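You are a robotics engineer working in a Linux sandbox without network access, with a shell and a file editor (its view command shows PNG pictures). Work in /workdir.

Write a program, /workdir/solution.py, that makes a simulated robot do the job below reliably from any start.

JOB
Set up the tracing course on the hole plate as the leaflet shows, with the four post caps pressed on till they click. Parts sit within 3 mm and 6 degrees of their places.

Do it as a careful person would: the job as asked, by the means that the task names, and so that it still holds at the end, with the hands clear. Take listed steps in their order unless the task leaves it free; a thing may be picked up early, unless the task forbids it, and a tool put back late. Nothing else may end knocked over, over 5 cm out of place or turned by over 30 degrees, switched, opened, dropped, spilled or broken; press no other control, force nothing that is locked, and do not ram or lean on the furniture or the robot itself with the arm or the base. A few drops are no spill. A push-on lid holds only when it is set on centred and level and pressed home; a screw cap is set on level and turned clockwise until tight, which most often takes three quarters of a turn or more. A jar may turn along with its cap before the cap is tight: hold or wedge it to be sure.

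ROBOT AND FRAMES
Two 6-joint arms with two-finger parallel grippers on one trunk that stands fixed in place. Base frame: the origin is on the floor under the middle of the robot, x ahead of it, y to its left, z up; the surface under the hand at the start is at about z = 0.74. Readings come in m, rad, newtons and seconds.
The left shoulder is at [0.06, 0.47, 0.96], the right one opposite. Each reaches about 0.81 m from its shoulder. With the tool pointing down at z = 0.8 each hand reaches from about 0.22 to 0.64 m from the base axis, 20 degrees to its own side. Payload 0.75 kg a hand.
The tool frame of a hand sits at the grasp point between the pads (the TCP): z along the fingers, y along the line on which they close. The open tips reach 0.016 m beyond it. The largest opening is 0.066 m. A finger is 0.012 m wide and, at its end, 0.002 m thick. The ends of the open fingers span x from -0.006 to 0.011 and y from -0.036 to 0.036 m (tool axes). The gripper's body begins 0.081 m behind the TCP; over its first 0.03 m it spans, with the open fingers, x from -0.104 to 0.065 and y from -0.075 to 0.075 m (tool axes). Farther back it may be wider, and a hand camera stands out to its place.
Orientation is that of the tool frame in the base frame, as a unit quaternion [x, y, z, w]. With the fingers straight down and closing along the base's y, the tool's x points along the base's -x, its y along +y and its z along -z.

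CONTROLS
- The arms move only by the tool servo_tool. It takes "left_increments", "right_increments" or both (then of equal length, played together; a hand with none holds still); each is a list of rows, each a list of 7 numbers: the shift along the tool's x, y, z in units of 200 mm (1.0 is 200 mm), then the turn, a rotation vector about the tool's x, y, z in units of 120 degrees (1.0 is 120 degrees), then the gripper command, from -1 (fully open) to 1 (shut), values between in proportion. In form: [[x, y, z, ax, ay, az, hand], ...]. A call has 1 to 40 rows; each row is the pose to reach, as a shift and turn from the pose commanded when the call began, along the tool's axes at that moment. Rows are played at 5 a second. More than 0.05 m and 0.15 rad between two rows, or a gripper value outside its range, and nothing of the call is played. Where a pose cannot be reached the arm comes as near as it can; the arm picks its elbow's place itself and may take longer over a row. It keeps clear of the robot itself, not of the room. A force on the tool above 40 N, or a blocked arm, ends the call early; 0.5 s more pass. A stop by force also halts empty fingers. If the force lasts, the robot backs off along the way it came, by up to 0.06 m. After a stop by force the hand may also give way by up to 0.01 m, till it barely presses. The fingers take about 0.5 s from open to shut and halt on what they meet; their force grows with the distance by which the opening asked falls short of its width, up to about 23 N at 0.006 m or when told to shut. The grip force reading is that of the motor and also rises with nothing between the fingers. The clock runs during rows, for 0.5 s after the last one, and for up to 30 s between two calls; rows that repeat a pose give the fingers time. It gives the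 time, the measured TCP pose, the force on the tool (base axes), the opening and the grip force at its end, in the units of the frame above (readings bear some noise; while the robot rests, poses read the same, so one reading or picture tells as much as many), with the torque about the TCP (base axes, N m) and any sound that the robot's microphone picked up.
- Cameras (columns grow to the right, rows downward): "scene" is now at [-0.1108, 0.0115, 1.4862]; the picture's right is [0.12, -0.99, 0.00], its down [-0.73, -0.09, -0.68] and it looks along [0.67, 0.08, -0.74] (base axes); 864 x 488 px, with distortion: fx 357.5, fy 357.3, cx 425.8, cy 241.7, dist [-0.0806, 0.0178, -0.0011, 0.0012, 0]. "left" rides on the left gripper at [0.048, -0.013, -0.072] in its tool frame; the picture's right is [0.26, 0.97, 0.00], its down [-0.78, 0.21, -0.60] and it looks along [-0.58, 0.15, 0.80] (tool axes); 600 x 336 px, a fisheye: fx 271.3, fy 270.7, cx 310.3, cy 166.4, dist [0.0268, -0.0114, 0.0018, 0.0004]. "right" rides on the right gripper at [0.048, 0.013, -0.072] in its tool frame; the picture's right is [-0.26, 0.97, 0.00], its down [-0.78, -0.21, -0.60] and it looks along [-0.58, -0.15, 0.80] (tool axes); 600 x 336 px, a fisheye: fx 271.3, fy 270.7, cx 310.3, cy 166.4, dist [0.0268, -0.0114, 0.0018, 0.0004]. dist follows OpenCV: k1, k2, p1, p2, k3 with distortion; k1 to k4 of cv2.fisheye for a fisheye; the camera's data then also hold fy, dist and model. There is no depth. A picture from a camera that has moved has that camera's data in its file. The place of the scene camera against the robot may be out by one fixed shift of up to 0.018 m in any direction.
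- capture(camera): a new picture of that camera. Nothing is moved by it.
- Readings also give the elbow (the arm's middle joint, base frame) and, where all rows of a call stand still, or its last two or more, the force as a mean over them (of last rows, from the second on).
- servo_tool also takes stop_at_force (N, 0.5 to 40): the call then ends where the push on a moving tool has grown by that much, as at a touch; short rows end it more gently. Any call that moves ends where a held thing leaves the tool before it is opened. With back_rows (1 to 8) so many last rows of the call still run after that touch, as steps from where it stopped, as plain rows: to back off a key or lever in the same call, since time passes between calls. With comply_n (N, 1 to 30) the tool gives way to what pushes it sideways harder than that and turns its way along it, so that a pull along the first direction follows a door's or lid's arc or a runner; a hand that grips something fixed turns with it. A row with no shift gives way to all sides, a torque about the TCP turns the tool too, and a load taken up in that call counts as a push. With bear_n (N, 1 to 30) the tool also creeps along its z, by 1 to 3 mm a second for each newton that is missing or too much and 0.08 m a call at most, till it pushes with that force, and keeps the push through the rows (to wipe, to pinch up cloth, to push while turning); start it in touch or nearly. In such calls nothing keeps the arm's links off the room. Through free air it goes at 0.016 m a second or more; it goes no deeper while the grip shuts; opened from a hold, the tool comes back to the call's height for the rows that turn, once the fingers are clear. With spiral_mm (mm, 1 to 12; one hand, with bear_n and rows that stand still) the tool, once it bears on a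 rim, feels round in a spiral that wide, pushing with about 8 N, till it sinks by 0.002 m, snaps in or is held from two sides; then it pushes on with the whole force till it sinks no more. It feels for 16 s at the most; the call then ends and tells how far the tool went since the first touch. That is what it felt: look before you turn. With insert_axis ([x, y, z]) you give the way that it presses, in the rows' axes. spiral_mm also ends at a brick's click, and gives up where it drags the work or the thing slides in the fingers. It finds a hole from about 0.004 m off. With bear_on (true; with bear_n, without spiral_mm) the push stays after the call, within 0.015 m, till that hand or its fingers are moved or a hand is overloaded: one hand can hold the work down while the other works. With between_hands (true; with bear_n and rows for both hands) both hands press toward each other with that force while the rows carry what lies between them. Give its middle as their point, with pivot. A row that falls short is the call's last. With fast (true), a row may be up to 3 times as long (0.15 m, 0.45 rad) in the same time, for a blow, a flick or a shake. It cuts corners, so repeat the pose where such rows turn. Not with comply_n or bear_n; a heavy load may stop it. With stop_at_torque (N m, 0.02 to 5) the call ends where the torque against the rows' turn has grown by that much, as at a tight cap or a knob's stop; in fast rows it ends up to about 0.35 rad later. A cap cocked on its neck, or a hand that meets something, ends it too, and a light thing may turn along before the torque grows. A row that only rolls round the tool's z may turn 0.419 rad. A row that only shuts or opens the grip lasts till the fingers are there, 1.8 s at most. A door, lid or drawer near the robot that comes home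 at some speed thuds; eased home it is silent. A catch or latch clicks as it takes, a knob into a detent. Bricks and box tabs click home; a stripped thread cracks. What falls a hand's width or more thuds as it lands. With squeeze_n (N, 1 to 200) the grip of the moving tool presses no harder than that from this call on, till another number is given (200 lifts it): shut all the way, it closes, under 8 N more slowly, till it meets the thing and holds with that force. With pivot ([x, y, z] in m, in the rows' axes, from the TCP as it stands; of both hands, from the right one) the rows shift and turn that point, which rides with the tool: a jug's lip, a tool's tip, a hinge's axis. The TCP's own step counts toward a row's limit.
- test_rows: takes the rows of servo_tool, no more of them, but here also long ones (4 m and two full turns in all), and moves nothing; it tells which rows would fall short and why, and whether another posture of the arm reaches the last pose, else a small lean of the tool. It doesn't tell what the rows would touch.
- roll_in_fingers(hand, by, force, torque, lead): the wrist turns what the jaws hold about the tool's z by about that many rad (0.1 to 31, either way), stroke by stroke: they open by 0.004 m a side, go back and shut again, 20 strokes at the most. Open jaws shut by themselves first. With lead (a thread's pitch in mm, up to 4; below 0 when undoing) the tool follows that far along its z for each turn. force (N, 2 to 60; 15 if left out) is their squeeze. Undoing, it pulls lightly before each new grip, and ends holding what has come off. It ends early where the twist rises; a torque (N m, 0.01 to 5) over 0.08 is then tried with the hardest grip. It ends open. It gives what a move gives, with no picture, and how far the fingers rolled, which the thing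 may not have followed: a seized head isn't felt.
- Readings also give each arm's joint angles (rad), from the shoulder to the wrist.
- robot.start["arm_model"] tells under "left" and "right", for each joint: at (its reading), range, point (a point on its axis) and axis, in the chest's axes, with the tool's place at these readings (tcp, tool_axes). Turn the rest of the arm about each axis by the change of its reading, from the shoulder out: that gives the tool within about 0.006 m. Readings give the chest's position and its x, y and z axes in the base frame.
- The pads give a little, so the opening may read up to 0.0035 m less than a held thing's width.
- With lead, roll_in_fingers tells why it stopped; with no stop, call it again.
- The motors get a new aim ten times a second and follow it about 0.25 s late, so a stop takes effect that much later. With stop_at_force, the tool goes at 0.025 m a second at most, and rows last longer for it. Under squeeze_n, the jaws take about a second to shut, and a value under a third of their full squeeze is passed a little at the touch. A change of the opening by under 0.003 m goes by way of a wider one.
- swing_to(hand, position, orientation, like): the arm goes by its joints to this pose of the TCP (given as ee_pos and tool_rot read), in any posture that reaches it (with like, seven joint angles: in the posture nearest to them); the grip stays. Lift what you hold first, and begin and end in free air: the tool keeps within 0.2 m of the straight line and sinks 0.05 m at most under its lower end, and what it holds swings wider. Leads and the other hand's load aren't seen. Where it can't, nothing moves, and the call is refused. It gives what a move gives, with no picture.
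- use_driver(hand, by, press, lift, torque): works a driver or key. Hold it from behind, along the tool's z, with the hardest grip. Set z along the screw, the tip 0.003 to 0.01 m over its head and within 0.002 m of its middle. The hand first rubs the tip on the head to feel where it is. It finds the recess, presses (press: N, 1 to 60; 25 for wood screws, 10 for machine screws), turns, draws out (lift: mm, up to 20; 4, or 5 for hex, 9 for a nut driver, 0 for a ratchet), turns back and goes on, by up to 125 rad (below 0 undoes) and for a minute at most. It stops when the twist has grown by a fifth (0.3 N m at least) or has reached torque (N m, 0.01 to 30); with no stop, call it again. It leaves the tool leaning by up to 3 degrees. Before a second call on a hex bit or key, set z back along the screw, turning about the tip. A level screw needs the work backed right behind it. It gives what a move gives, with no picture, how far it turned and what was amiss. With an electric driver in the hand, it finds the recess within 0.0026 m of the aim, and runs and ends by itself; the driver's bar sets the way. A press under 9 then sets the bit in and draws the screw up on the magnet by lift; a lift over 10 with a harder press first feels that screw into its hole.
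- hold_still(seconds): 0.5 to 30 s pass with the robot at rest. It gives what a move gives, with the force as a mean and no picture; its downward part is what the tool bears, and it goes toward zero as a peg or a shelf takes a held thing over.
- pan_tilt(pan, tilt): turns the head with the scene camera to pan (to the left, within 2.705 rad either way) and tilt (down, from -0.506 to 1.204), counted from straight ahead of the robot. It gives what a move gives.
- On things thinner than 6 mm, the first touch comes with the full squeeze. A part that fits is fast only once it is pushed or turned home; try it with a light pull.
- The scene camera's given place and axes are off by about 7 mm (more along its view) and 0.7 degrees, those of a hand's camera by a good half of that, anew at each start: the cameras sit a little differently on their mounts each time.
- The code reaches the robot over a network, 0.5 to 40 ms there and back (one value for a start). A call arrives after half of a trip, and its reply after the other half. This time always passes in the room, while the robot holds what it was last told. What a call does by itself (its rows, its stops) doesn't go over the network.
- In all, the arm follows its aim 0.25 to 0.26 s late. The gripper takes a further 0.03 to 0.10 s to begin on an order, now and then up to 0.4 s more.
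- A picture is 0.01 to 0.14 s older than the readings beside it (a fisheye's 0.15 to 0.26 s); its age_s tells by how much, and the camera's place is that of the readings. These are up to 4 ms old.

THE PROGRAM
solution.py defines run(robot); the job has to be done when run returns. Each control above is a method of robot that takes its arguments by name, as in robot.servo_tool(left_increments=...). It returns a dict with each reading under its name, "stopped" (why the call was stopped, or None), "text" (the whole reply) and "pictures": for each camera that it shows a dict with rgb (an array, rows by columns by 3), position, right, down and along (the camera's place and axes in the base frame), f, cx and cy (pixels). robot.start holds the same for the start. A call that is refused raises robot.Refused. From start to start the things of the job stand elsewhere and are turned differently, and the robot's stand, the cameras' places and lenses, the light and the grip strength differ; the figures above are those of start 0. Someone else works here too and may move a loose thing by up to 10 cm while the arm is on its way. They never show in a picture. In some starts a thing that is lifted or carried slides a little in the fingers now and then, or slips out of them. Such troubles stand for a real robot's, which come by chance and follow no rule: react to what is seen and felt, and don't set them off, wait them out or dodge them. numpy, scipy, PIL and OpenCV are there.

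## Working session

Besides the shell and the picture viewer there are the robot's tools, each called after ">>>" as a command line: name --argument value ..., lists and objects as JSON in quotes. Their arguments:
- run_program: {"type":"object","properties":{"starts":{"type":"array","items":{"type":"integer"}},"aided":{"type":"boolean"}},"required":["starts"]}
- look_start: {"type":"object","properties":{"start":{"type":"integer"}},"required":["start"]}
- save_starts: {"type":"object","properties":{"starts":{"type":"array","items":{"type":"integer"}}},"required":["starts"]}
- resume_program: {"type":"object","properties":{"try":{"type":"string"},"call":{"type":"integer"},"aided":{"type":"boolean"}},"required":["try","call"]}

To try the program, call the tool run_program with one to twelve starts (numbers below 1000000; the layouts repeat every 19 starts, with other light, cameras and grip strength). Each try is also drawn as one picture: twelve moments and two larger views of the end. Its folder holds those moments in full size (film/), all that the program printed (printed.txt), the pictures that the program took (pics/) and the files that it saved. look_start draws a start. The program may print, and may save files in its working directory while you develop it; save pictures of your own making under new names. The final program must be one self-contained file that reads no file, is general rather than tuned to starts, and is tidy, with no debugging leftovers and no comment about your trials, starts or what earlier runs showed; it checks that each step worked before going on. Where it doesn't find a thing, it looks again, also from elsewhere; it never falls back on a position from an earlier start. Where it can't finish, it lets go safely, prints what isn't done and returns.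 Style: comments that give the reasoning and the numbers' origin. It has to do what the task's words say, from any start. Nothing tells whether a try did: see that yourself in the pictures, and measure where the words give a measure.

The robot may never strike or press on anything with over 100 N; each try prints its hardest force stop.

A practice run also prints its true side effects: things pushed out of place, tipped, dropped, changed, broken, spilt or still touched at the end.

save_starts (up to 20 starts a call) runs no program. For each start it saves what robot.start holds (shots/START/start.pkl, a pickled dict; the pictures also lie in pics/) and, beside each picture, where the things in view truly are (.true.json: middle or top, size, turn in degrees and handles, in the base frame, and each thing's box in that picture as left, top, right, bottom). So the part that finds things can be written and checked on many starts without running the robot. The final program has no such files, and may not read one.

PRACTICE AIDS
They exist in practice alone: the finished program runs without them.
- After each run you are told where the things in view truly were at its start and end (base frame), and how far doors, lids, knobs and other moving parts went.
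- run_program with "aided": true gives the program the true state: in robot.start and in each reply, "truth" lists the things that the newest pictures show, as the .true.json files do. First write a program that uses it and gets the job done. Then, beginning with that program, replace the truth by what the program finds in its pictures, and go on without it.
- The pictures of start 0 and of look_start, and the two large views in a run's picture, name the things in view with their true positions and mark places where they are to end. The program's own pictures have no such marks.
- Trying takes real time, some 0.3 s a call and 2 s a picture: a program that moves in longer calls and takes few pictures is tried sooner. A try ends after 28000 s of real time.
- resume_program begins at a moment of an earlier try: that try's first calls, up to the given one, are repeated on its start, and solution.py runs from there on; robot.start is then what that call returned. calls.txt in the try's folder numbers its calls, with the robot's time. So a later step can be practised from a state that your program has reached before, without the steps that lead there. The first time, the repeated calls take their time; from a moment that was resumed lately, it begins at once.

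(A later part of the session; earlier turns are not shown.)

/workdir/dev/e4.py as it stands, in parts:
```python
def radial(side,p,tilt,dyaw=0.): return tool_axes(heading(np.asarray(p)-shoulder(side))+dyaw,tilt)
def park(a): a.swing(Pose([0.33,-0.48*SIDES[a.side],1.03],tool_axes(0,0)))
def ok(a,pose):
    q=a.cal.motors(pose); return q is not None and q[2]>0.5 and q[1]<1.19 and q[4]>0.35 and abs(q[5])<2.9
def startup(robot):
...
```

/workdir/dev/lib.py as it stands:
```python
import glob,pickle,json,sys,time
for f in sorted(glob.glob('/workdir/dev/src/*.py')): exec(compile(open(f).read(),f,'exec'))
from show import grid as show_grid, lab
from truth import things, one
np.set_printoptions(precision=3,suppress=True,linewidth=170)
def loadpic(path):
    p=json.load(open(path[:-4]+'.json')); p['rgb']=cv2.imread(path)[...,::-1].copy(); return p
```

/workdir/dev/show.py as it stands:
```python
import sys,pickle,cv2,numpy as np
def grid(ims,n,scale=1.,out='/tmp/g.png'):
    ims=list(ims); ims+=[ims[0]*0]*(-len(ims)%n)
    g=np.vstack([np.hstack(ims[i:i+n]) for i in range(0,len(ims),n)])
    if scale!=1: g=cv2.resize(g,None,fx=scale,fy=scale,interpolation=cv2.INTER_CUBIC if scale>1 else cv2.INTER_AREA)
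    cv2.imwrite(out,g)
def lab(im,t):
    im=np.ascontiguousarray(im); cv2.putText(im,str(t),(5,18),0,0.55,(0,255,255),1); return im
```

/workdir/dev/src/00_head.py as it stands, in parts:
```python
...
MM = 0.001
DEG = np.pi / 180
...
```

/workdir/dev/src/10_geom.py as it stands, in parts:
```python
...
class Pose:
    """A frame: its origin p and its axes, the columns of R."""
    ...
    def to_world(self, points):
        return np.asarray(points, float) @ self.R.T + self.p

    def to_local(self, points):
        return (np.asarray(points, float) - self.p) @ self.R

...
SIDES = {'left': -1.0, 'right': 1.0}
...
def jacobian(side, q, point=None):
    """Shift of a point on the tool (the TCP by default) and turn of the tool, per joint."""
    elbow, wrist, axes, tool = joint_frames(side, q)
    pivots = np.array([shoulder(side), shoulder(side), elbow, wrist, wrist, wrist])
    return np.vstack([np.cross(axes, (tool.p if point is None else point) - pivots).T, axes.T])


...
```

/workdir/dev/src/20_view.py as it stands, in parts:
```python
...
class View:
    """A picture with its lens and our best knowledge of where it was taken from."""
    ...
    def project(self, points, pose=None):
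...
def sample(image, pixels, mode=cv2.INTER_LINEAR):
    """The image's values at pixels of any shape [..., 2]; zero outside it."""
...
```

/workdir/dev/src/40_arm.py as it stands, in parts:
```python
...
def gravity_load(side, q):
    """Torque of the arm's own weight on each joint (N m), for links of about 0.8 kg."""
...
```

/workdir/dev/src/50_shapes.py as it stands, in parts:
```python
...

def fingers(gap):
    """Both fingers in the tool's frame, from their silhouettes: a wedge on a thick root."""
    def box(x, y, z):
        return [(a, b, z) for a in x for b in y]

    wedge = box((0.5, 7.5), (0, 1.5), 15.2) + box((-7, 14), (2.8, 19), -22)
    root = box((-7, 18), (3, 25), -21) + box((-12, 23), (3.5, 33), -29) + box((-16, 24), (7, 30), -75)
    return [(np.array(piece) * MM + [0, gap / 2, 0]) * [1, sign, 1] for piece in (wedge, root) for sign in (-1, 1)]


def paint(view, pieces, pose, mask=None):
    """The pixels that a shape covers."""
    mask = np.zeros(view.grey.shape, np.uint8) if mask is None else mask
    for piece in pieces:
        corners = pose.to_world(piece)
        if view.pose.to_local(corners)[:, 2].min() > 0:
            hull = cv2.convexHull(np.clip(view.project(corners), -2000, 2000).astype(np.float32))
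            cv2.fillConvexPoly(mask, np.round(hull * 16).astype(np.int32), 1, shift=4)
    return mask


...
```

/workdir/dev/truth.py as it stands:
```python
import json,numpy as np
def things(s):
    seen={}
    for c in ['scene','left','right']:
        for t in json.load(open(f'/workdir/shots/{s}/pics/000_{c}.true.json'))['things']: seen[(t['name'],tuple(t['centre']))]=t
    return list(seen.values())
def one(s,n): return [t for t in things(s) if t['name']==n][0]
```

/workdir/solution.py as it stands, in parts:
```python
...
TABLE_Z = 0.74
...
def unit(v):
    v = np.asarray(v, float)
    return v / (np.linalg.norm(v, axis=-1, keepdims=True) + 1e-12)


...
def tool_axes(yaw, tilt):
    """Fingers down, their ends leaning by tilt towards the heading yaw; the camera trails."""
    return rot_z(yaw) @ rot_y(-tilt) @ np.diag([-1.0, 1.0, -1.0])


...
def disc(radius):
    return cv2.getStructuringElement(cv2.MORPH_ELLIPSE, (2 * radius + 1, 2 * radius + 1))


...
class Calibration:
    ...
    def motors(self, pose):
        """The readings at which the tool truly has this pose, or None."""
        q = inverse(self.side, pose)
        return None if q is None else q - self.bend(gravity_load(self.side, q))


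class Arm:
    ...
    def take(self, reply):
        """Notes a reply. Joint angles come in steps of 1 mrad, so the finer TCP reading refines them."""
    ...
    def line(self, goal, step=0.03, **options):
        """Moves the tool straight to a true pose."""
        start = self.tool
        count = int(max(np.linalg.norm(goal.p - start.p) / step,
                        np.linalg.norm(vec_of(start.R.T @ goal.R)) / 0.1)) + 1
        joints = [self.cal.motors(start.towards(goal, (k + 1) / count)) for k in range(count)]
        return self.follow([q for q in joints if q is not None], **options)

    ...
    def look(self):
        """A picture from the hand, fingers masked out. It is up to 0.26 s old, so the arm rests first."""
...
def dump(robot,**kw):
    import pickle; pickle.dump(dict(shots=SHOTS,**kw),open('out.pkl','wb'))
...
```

>>> run_program --starts '[13]' --aided true

```text
start 13: the program crashed; ended at 224 s after 194 calls; force stops 0; side effects: tc zigzag is still touched; picture: runs/011_start13/film.png
truly, at the start (base frame, m): hole plate middle [0.448, -0.079, 0.753], turned -87.0 degrees; start cone middle [0.297, -0.106, 0.769], turned -105.0 degrees; gauge ball middle [0.31, 0.042, 0.773], turned 103.0 degrees; teach point middle [0.594, -0.33, 0.775], turned 88.0 degrees; finish cone middle [0.578, -0.042, 0.769], turned -19.0 degrees; course post middle [0.515, -0.255, 0.784], turned -90.0 degrees; course post middle [0.515, -0.305, 0.784], turned -90.0 degrees; course post middle [0.515, -0.355, 0.784], turned -90.0 degrees; course post middle [0.515, -0.405, 0.784], turned -90.0 degrees; wave contour middle [0.473, 0.231, 0.801], turned -88.0 degrees; zigzag contour middle [0.363, 0.226, 0.803], turned -88.0 degrees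; arch contour middle [0.418, 0.229, 0.806], turned -88.0 degrees; spacer ring middle [0.294, 0.259, 0.766], turned -88.0 degrees; spacer ring middle [0.297, 0.189, 0.766], turned -88.0 degrees; post cap middle [0.355, -0.255, 0.771], turned -90.0 degrees; post cap middle [0.355, -0.305, 0.771], turned -90.0 degrees
truly, at the end (base frame, m): hole plate middle [0.448, -0.079, 0.753], turned -87.0 degrees; start cone middle [0.297, -0.106, 0.769], turned -105.0 degrees; gauge ball middle [0.31, 0.042, 0.773], turned 103.0 degrees; teach point middle [0.594, -0.33, 0.775], turned 88.0 degrees; finish cone middle [0.578, -0.042, 0.769], turned -19.0 degrees; course post middle [0.504, -0.015, 0.784], turned -70.0 degrees; course post middle [0.511, -0.135, 0.784], turned -74.0 degrees; course post middle [0.392, -0.142, 0.784], turned -52.0 degrees; course post middle [0.515, -0.405, 0.784], turned -90.0 degrees; wave contour middle [0.473, 0.231, 0.801], turned -88.0 degrees; zigzag contour middle [0.477, -0.015, 0.898], turned -87.0 degrees; arch contour middle [0.418, 0.229, 0.806], turned -88.0 degrees; spacer ring middle [0.294, 0.259, 0.766], turned -88.0 degrees; spacer ring middle [0.297, 0.189, 0.766], turned -88.0 degrees; post cap middle [0.392, -0.142, 0.818], turned -69.0 degrees; post cap middle [0.355, -0.305, 0.771], turned -90.0 degrees
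e (3, array([-0.5, -0.9, -0.3]))
again [ 0.3  0.1 -0.2] 0.8658519138504391 in tool [ 0.6  0.4 10.1]
closed 0.017 26.0 [ 0.1  0.1 -0. ]
inhand [ 0.5 -0.9 -0.1] [-0.  -0.1 -0. ] 0.86 gap 0.017
inhand [ 0.4 -0.1 -0.4] [-0.  -0.4 -0. ] 0.84 gap 0.017
holes 8 [-0.1 -0.   0.1]
post at [-0.3 -0.2 -0. ] 0.6580287702538591
  hop 0 [0. 0. 0.] (1, array([-0.8, -0.6, -1.4])) -> [-1.3  0.1 -6.9] F [1.5 0.5 2.6]
press 10 [  0.2   0.1 -10. ] [0.2 0.2 3.4]
   >> ['heard: snap']
press 14 [  2.   -0.2 -11.4] [ 3.  -0.2  4.7]
press 18 [  2.8  -0.3 -11.2] [-2.3 -0.9 11.8]
press 22 [  5.5  -0.2 -11.4] [-3.  -0.4 13.9]
press 28 [  8.6  -0.1 -11.4] [-3.   1.8 19.5]
press 34 [ 10.8  -0.4 -12.2] [-3.4  0.  23.9]
press 42 [ 11.4  -0.6 -22.9] [-5.1 -0.1 21.3]
press 50 [ 13.2  -0.1 -24.9] [-6.6 -0.  25.2]
inhand [ 0.1 -0.1 -0.2] [-0.  -0.4 -0. ] 0.28 gap 0.0139
bar [0.4 0.2 0.8] 0.9010092411901429
(3, array([ 0.6, -1. ,  0.5]))
inhand [ 1.9 -0.   2. ] [-0.4  1.9  0. ] 0.54 gap 0.0211
Traceback (most recent call last):
  File "solution.py", line 788, in run
    L=np.array([0,0.06,0.058]); yaw=heading(plate.R[:,0]); held,pl,v=over(a,held,plate,L,yaw,SHAPES['bar'],h=0.015); yaw=heading(pl.R[:,0])
                                                                     ~~~~^^^^^^^^^^^^^^^^^^^^^^^^^^^^^^^^^^^^^^^^^^
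  File "solution.py", line 759, in over
    a.line(aim(a,held,[*P[:2],0.885],heading((a.tool*held).R[:,0]))); a.line(aim(a,held,[*t[:2],0.885],yaw)); a.line(aim(a,held,t+UP*h,yaw)); v=snap(a,'over')
                                                                                                              ~~~~~~^^^^^^^^^^^^^^^^^^^^^^^^
  File "solution.py", line 461, in line
    return self.follow([q for q in joints if q is not None], **options)
           ~~~~~~~~~~~^^^^^^^^^^^^^^^^^^^^^^^^^^^^^^^^^^^^^^^^^^^^^^^^^
  File "solution.py", line 453, in follow
    return self.drive(poses, **options)
           ~~~~~~~~~~^^^^^^^^^^^^^^^^^^
  File "solution.py", line 742, in _d
    r=_drive(self,poses,opening,**o); LOG.append((self.side,self.reply['t'],inverse(self.side,poses[-1]),self.q,F(self),self.reply[self.side+'_moment'],r,o))
                                                                                              ~~~~~^^^^
IndexError: list index out of range
```

```bash
cd /workdir; head -42 runs/011_start13/printed.txt; cd dev; cat > sh.py <<'EOF'
from lib import *
import sys
d=pickle.load(open(f'../runs/{sys.argv[1]}/out.pkl','rb')); S=d['shots']
if len(sys.argv)==2: print([(i,s[0]) for i,s in enumerate(S)])
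else: show_grid([lab(np.clip(S[int(i)][4][:260,100:500,::-1]*1.2,0,255).astype(np.uint8),f'{i} {S[int(i)][0]}') for i in sys.argv[2:]],4)
EOF
python sh.py 011_start13;  python sh.py 011_start13 0 1 3 4 15 18 19 20 21 22 23 9
```

```text
plate [ 0.4 -0.1  0.8] -85.68949241449806
left [-1.1 -0.1  0.5  0.1  3.7 -2. ] [-4.   2.4  2.7] [-0.1 -0.2  0.   0.  -0.  -0.1]
right [ 0.  -0.1  0.1  2.6 -0.8 -1.8] [ 4.4 -3.9  0.1] [ 0.3 -0.2  0.   0.  -0.   0. ]
post seen [-1.1 -0.8 -0.4] 0.6411443055038376
settle (3, array([0.6, 1. , 0.5]))
again [-0.1  0.1  0.4] 0.7112315039299919 in tool [ 3.  -0.1  9.7]
closed 0.0166 26.0 [-0.2  0.4 -0.3]
inhand [ 0.3  0.3 -0.1] [ 0.1  0.3 -0. ] 0.82 gap 0.0166
inhand [-0.4  0.1 -0.1] [ 0.1  0.9 -0. ] 0.71 gap 0.0166
holes 5 [ 0.2  0.1 -0.1]
  hop 0 [0. 0. 0.] (1, array([0.3, 1.4, 4.7])) -> [-0.1 -0.1 -6.9] F [-5.2  0.3  1.4]
depth [  0.5   0.3 -13.9] [-6.6 -6.4  4.7]
post at [  0.2   0.2 -14.1] 0.7774985611464422
post seen [-2.  -0.6  0. ] 0.6945511109663123
settle (3, array([-0.4, -0.1, -1.2]))
again [ 0.  -0.2 -0. ] 0.7531267654957512 in tool [1.2 0.7 9. ]
closed 0.0167 25.9 [-0.3 -0.1  0. ]
inhand [ 1.  -0.8 -0.5] [-0.4 -1.1  0. ] 0.51 gap 0.0167
inhand [-1.3 -0.1  0.7] [0.9 1.8 0. ] 0.62 gap 0.0167
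holes 8 [-0.1 -0.   0.1]
  hop 0 [0. 0. 0.] (1, array([ 0.7,  0.5, -0.7])) -> [-0.1 -0.5 -6.6] F [3.  1.4 1.3]
depth [  0.4   0.4 -13.8] [-3.7 -2.5  3.6]
post at [  0.1  -0.2 -14.1] 0.6084725723867398
post seen [-2.6 -0.7  0.3] 0.6405401196424663
settle (3, array([ 0.2, -0.2,  1.3]))
again [-0.3 -0.1 -0. ] 0.7183200296558993 in tool [ 3.5  0.3 11.5]
closed 0.0168 25.7 [0.5 0.1 0.5]
inhand [ 0.1 -0.4  0.5] [0.3 0.9 0. ] 0.8 gap 0.0168
inhand [ 0.5 -0.2 -0.7] [-0.   0.9 -0. ] 0.89 gap 0.0168
holes 8 [-0. -0.  0.]
  hop 0 [0. 0. 0.] (1, array([-0.4, -0.4, -2.1])) -> [ 0.   0.2 -4.9] F [-4.   0.3  3.2]
depth [  0.5  -0.3 -12.9] [0.4 0.5 3.5]
post at [  0.1   0.1 -13.8] 0.7033783591892933
cap seen [-1.7  0.2  0.1] 0.9132617506864875
settle (3, array([-0.5, -0.9, -0.3]))
again [ 0.3  0.1 -0.2] 0.8658519138504391 in tool [ 0.6  0.4 10.1]
closed 0.017 26.0 [ 0.1  0.1 -0. ]
inhand [ 0.5 -0.9 -0.1] [-0.  -0.1 -0. ] 0.86 gap 0.017
inhand [ 0.4 -0.1 -0.4] [-0.  -0.4 -0. ] 0.84 gap 0.017
holes 8 [-0.1 -0.   0.1]
post at [-0.3 -0.2 -0. ] 0.6580287702538591
  hop 0 [0. 0. 0.] (1, array([-0.8, -0.6, -1.4])) -> [-1.3  0.1 -6.9] F [1.5 0.5 2.6]
[(0, 'pre'), (1, 'at'), (2, 'held'), (3, 'over'), (4, 'done'), (5, 'pre'), (6, 'at'), (7, 'held'), (8, 'over'), (9, 'done'), (10, 'pre'), (11, 'at'), (12, 'held'), (13, 'over'), (14, 'done'), (15, 'pre'), (16, 'at'), (17, 'held'), (18, 'over'), (19, 'pressed'), (20, 'done'), (21, 'pre'), (22, 'at'), (23, 'held')]
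```

View /tmp/g.png

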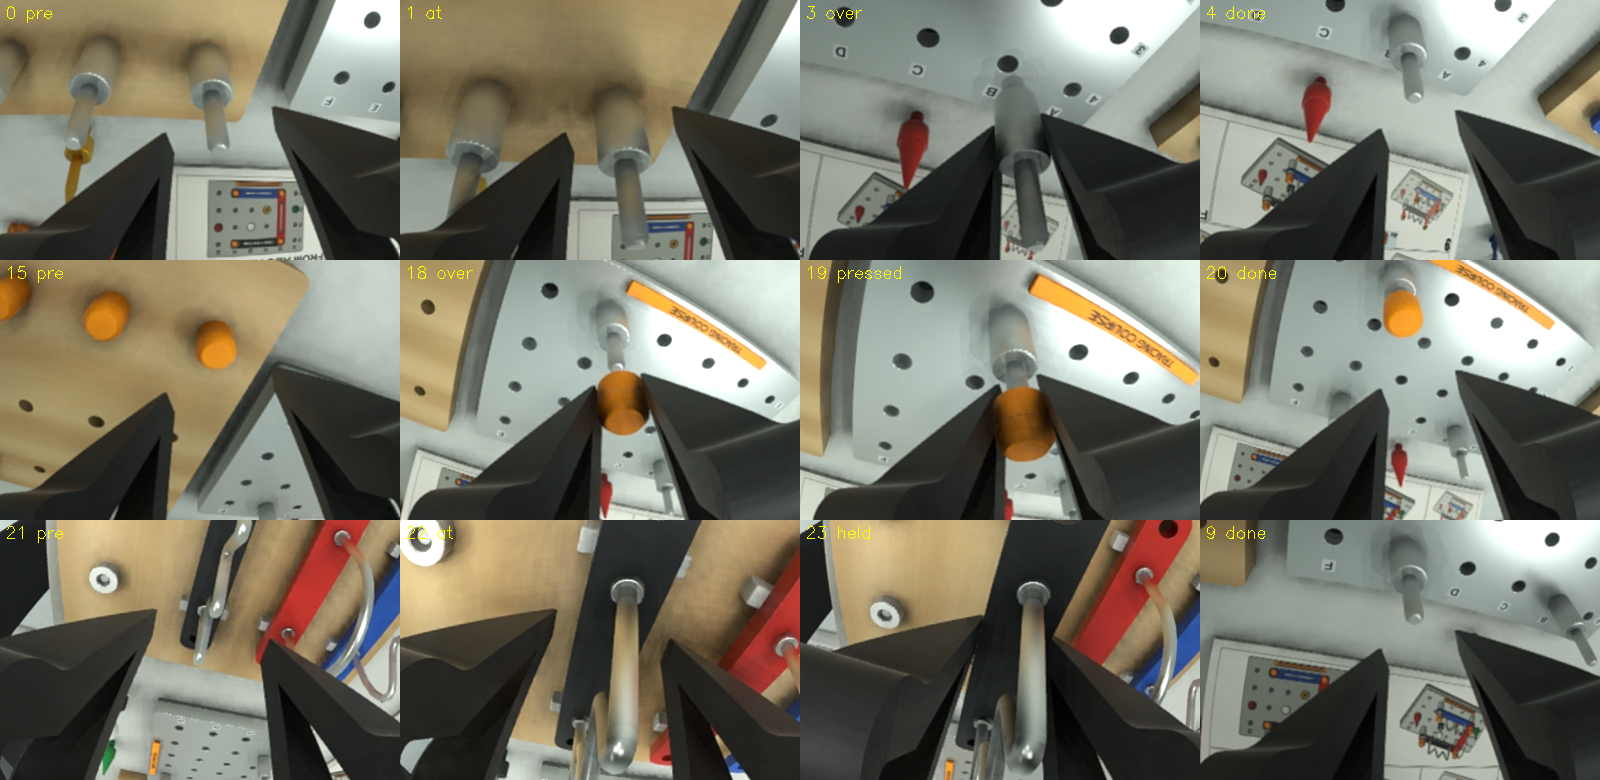

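```bash
cd /workdir/dev; cat > stiff.py <<'EOF'
from lib import *
d=pickle.load(open('../runs/011_start13/out.pkl','rb')); L=[l for l in d['log'] if l[0]=='right' and l[2] is not None]
T=[];Y=[];G=[]
for s,t,qc,q,F,M,r,o in L:
    J=jacobian(s,q); T.append(J.T@np.r_[F,M]); Y.append((q-qc)/DEG); G.append(gravity_load(s,q))
T,Y,G=map(np.array,(T,Y,G)); print(len(T))
for j in range(6):
    A=np.c_[T[:,j],G[:,j],np.ones(len(T))]; c=np.linalg.lstsq(A,Y[:,j],rcond=None)[0]; print(j,c,'res',np.std(A@c-Y[:,j]).round(3),'sd lag',Y[:,j].std().round(3),'sd tau',T[:,j].std().round(3))
for l,y,t in list(zip(L,Y,T))[-20:-4]: print(round(l[1],1),y.round(2),t.round(2),l[4])
EOF
python stiff.py
```

```text
88
0 [0.361 0.    0.053] res 0.188 sd lag 0.217 sd tau 0.298
1 [ 0.286 -0.029  1.063] res 0.535 sd lag 0.922 sd tau 2.625
2 [ 0.252  0.335 -0.573] res 0.268 sd lag 0.643 sd tau 2.065
3 [-0.234  2.123 -0.087] res 0.277 sd lag 0.29 sd tau 0.096
4 [-0.079  0.097  0.122] res 0.277 sd lag 0.288 sd tau 0.96
5 [ 2.437 -0.     0.019] res 0.376 sd lag 0.398 sd tau 0.054
173.6 [ 0.46  1.41 -0.22 -0.51  0.18  0.65] [ 0.22  0.4  -1.53  0.02 -0.87 -0.02] [ 3.9  3.5 -3.6]
175.6 [ 0.44  1.41 -0.19 -0.49  0.1   0.67] [ 0.4  -0.83 -2.46 -0.   -1.04 -0.06] [ 4.3  4.3 -0.3]
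176.5 [ 0.15  1.54  0.99  0.3  -0.32 -0.36] [0.03 1.76 1.49 0.03 0.31 0.02] [-0.9 -0.5 -4.6]
178.7 [-0.45  1.27  1.07  0.31 -0.08 -0.53] [-0.2   1.6   1.24 -0.07  0.13 -0.05] [ 0.5 -0.5 -4.4]
180.0 [-0.18 -0.1   1.77 -0.12 -0.28 -0.03] [ 0.01  1.03  3.02  0.03  1.62 -0.04] [-5.9 -5.9 -1.4]
180.9 [ 0.15  0.17  0.3   0.08  0.33 -0.27] [ 0.03 -1.32 -0.87  0.   -0.06 -0.03] [0.2 0.2 3. ]
183.9 [ 0.12  0.37  1.04  0.04  0.52 -0.19] [ 0.12  0.62  2.62  0.03  1.54 -0.04] [-5.5 -5.2  0.7]
184.7 [ 0.12  0.39 -0.03 -0.06  0.17 -0.16] [-0.13 -1.37 -1.25 -0.16 -0.37 -0.07] [1.3 0.7 2.6]
186.0 [ 0.1   0.42 -0.06 -0.13  0.43 -0.33] [ 0.32 -1.25 -1.13 -0.05 -0.24 -0.1 ] [0.7 1.4 2.6]
186.9 [ 0.09  0.45 -0.25  0.07  0.38 -0.36] [ 0.15 -1.54 -0.96 -0.01 -0.1  -0.05] [0.  0.3 3.4]
187.8 [ 0.08  0.17 -0.3  -0.    0.2  -0.35] [-0.06 -2.55 -2.39 -0.05 -0.73  0.  ] [2.2 2.  4.7]
188.9 [-0.25 -0.3  -0.41 -0.2   0.52  0.04] [-0.36 -5.03 -2.26 -0.16  0.17 -0.06] [-1.  -2.3 11.8]
190.3 [-0.24 -0.71 -0.45 -0.22  0.2   0.29] [-0.26 -6.18 -2.86 -0.07 -0.03  0.06] [-1.8 -2.4 13.9]
192.0 [ 0.09 -1.38 -0.51 -0.18  0.    0.35] [ 0.83 -8.62 -4.24  0.12 -0.09 -0.01] [-3.4 -0.9 19.5]
194.1 [ 0.01 -1.98 -0.53 -0.04 -0.06  0.2 ] [ -0.11 -10.71  -5.41  -0.04  -0.28   0.09] [-2.4 -2.4 23.9]
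196.9 [ 0.06 -1.55 -0.69 -0.29 -0.14  0.28] [-0.03 -9.29 -3.96 -0.06  0.1  -0.03] [-3.5 -3.7 21.3]
```

```bash
cd /workdir/dev; cat > body.py <<'EOF'
from lib import *
d=pickle.load(open('../runs/007_start2/log.pkl','rb'))
pics={s:[r['pictures'][s] for n,k,r in d['log'] if n=='capture' and s in r['pictures']][0] for s in SIDES}
ims=[]
for i,ax in ((10,0),(11,1)):
    tag,(p,R),gap,rgb,cp,cR=d['shots'][i]; T=Pose(p,R); v=View({**pics['left'],'rgb':rgb},Pose(cp,cR)); print(tag,T.to_local(cp))
    ppm=2400; a,b=np.meshgrid(np.arange(-.15,.15,1/ppm),np.arange(-.25,.03,1/ppm)); X=np.zeros(a.shape+(3,)); X[...,ax]=a; X[...,2]=b
    im=np.ascontiguousarray((255*(np.clip(sample(v.rgb,v.project(T.to_world(X)),cv2.INTER_CUBIC),0,255)/255)**.55)[...,::-1]).astype(np.uint8)
    for x in range(-140,141,20):
        for z in range(-240,21,20): cv2.circle(im,(int((x*MM+.15)*ppm),int((z*MM+.25)*ppm)),2 if x%100==0 or z%100==0 else 1,(255,0,255) if x and z else (0,255,255),-1)
    ims.append(im)
show_grid(ims,2)
EOF
python body.py
```

```text
side [-0.003  0.279 -0.057]
front [-0.279  0.016 -0.056]
```

View /tmp/g.png

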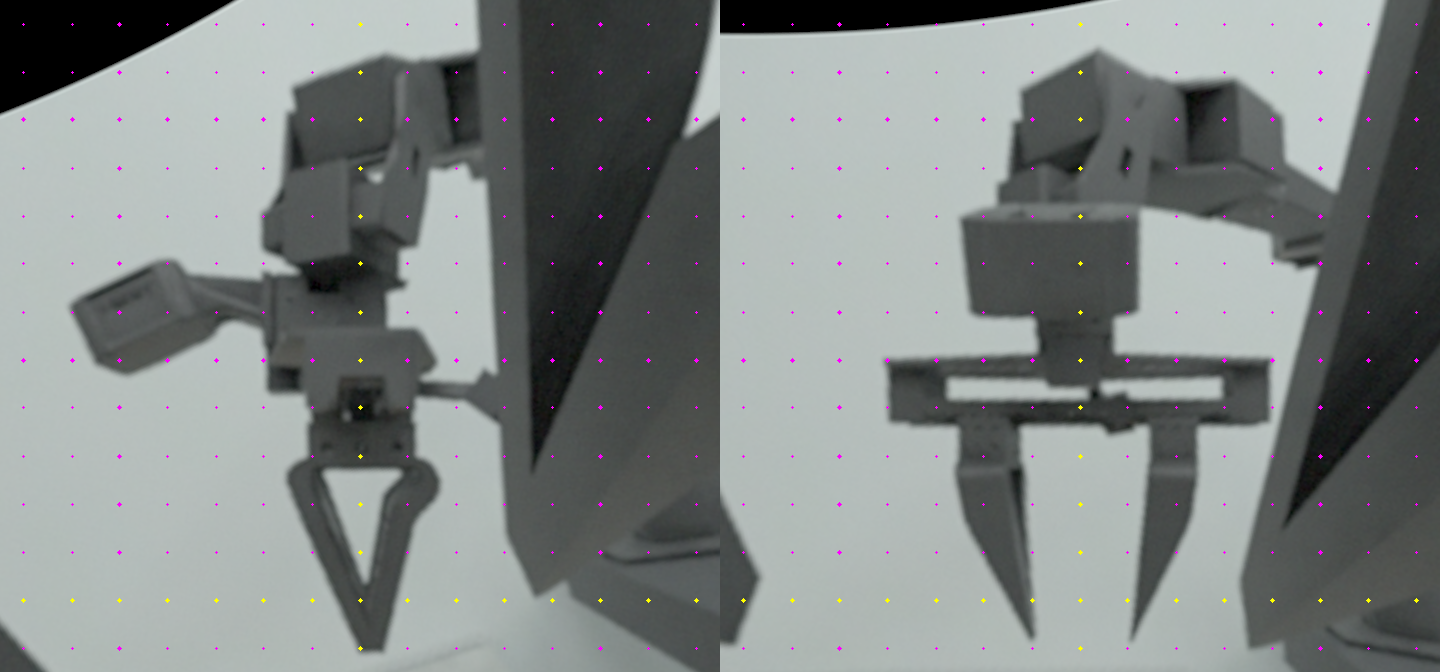

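```bash
cd /workdir/dev; cat leaf.py | head -14; python - <<'EOF'
s=open('src/50_shapes.py').read()
a=s.index("def fingers"); b=s.index("def paint")
s=s[:a]+'''def sections(*levels):
    """The corners of a convex piece given by rectangles (x range, y range, z) in mm."""
    return np.array([(a, b, z) for x, y, z in levels for a in x for b in y]) * MM


# The hand in the tool's frame, from pictures that the other hand took of it.
FINGER = [sections(((0.3, 7.7), (0, 1.5), 15.4), ((-15, 14.5), (2.8, 19.5), -22)),
          sections(((-15, 18), (3, 25), -21), ((-19, 23), (3.5, 32), -29), ((-27, 28), (5, 31), -52),
                   ((-19, 19), (7, 30), -75))]
HAND_BODY = [sections(((-24, 24), (-78, 78), -73), ((-24, 24), (-78, 78), -102)),                   # rail
             sections(((20, 60), (-26, 26), -66), ((20, 65), (-26, 26), -94)),                      # camera
             sections(((-104, -85), (-27, 27), -91), ((-111, -36), (-27, 27), -114), ((-95, -36), (-27, 27), -137)),
             sections(((-40, 30), (-28, 28), -86), ((-40, 30), (-28, 28), -230))]                   # wrist


def fingers(gap):
    return [(piece + [0, gap / 2, 0]) * [1, sign, 1] for piece in FINGER for sign in (-1, 1)]


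'''+s[b:]
open('src/50_shapes.py','w').write(s)
EOF
cat > x3.py <<'EOF'
def vantage(a,point,distance):
    for tilt in (0,-0.15,0.15,-0.3,0.3,0.45,0.6,0.75):
        R=radial(a.side,point,tilt); sight=R@unit([-0.28,-0.08*SIDES[a.side],0.96]); T=Pose(point-distance*sight-R@a.cal.mount.p,R)
        q=a.cal.motors(T)
        if q is not None and ok(a,T) and q[1]>-0.3: return T
def run(robot):
    np.set_printoptions(precision=2,suppress=True,linewidth=170)
    S=[]; look=Arm.look
    def lk(self):
        self.take(self.robot.hold_still(seconds=0.5)); pic=self.robot.capture(camera=self.side)['pictures'][self.side]
        S.append((self.side,self.q,self.gap,dict(pic,rgb=cv2.imencode('.png',np.asarray(pic['rgb']))[1])))
        view=View(pic,self.tool*self.cal.mount); view.free[cv2.dilate(paint(view,fingers(self.gap),self.tool),disc(4))>0]=0; return view
    Arm.look=lk
    import io,contextlib
    with contextlib.redirect_stdout(io.StringIO()) as f: arms,plate,scene,sight=startup(robot)
    if 'none' in f.getvalue(): print(f.getvalue())
    for s,pts in (('right',[(0.34,-0.45),(0.48,-0.45),(0.62,-0.45),(0.62,-0.2),(0.48,-0.2),(0.34,-0.2)]),('left',[(0.34,0.3),(0.48,0.3),(0.62,0.3),(0.62,0.05),(0.48,0.05),(0.34,0.05)])):
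        a=arms[s]
        for p in pts:
            T=vantage(a,np.array([*p,TABLE_Z]),0.28); a.line(T,step=0.04); a.look()
        if s=='left':
            a.line(Pose([0.52,0.12,0.97],tool_axes(-0.45,0.75)),step=0.04); a.look()
        park(a)
    pic=robot.capture(camera='scene')['pictures']['scene']
    import pickle; pickle.dump(dict(S=S,scene=dict(pic,rgb=cv2.imencode('.png',np.asarray(pic['rgb']))[1]),plate=(plate.p,plate.R),cal={s:a.cal.x for s,a in arms.items()},sight=[(s,q,c.p,c.R) for s,q,c in sight]),open('out.pkl','wb'))
EOF
cat src/*.py e4.py x3.py > ../solution.py; python - <<'EOF'
import os,sys; os.chdir('/workdir/dev'); sys.path.insert(0,'.')
from lib import *
exec(open('e4.py').read()); exec(open('x3.py').read())
class Rb: start=pickle.load(open('../shots/2/start.pkl','rb'))
for s,pts in (('right',[(0.34,-0.45),(0.48,-0.45),(0.62,-0.45),(0.62,-0.2),(0.48,-0.2),(0.34,-0.2)]),('left',[(0.34,0.3),(0.48,0.3),(0.62,0.3),(0.62,0.05),(0.48,0.05),(0.34,0.05)])):
    a=Arm(Rb,s)
    for p in pts: T=vantage(a,np.array([*p,TABLE_Z]),0.28); print(T.p,(a.cal.motors(T)/DEG).round(0))
print(a.cal.motors(Pose([0.52,0.12,0.97],tool_axes(-0.45,0.75)))/DEG)
EOF
```

```text
from base0 import *
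o=pickle.load(open('../runs/004_start2/out.pkl','rb'))
BL=np.array([0.70,0.273,0.74]);BR=np.array([0.729,-0.158,0.74]);up=np.array([0.175,0.01,0.27])
UV=[(0.62,0.75),(0.86,0.75),(0.86,0.45),(0.62,0.45),(0.8,0.17),(0.14,0.75),(0.38,0.75),(0.38,0.45),(0.14,0.45),(0.14,0.17),(0.42,0.17)]
ims=[]
for (s,_,c),(u,v) in zip(o,UV):
    p=c['pictures'][s]
    a,b=np.meshgrid(np.linspace(-0.085,0.085,560),np.linspace(0.07,-0.07,460))
    X=BL+(BR-BL)*u+up*v+a[...,None]*unit(BR-BL)+b[...,None]*unit(up)
    m=proj(p,X).astype(np.float32)
    ims.append(cv2.remap(p['rgb'][...,::-1],m[...,0],m[...,1],cv2.INTER_CUBIC))
order=[5,6,0,1,8,7,3,2,9,10,4,4]
g=np.vstack([np.hstack([ims[k] for k in order[3*i:3*i+3]]) for i in range(4)])
cv2.imwrite('/tmp/g.png',g)
[ 0.309 -0.443  0.936] [  6. -15. 131.   0.  64.   2.]
[ 0.449 -0.442  0.936] [  4.  10. 101.   0.  69.   1.]
[ 0.59  -0.442  0.936] [ 3. 38. 57.  0. 85.  1.]
[ 0.563 -0.217  0.929] [27. 39. 57. -0. 76.  1.]
[ 0.45  -0.208  0.936] [34. 24. 80.  0. 76.  1.]
[ 0.312 -0.214  0.936] [ 45.   5. 109.   0.  67.   1.]
[0.309 0.308 0.936] [ 33.  -6. 122.  -0.  65.   2.]
[0.449 0.303 0.936] [23. 16. 93. -0. 71.  1.]
[0.588 0.3   0.936] [18. 45. 43. -0. 91.  1.]
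[0.545 0.095 0.918] [38. 45. 49. -0. 69.  1.]
[0.452 0.065 0.936] [46. 49. 37. -0. 94.  1.]
[0.316 0.07  0.936] [57. 26. 78. -0. 77.  1.]
[ 40.757  21.071  88.879 -20.821  29.7    29.353]
```

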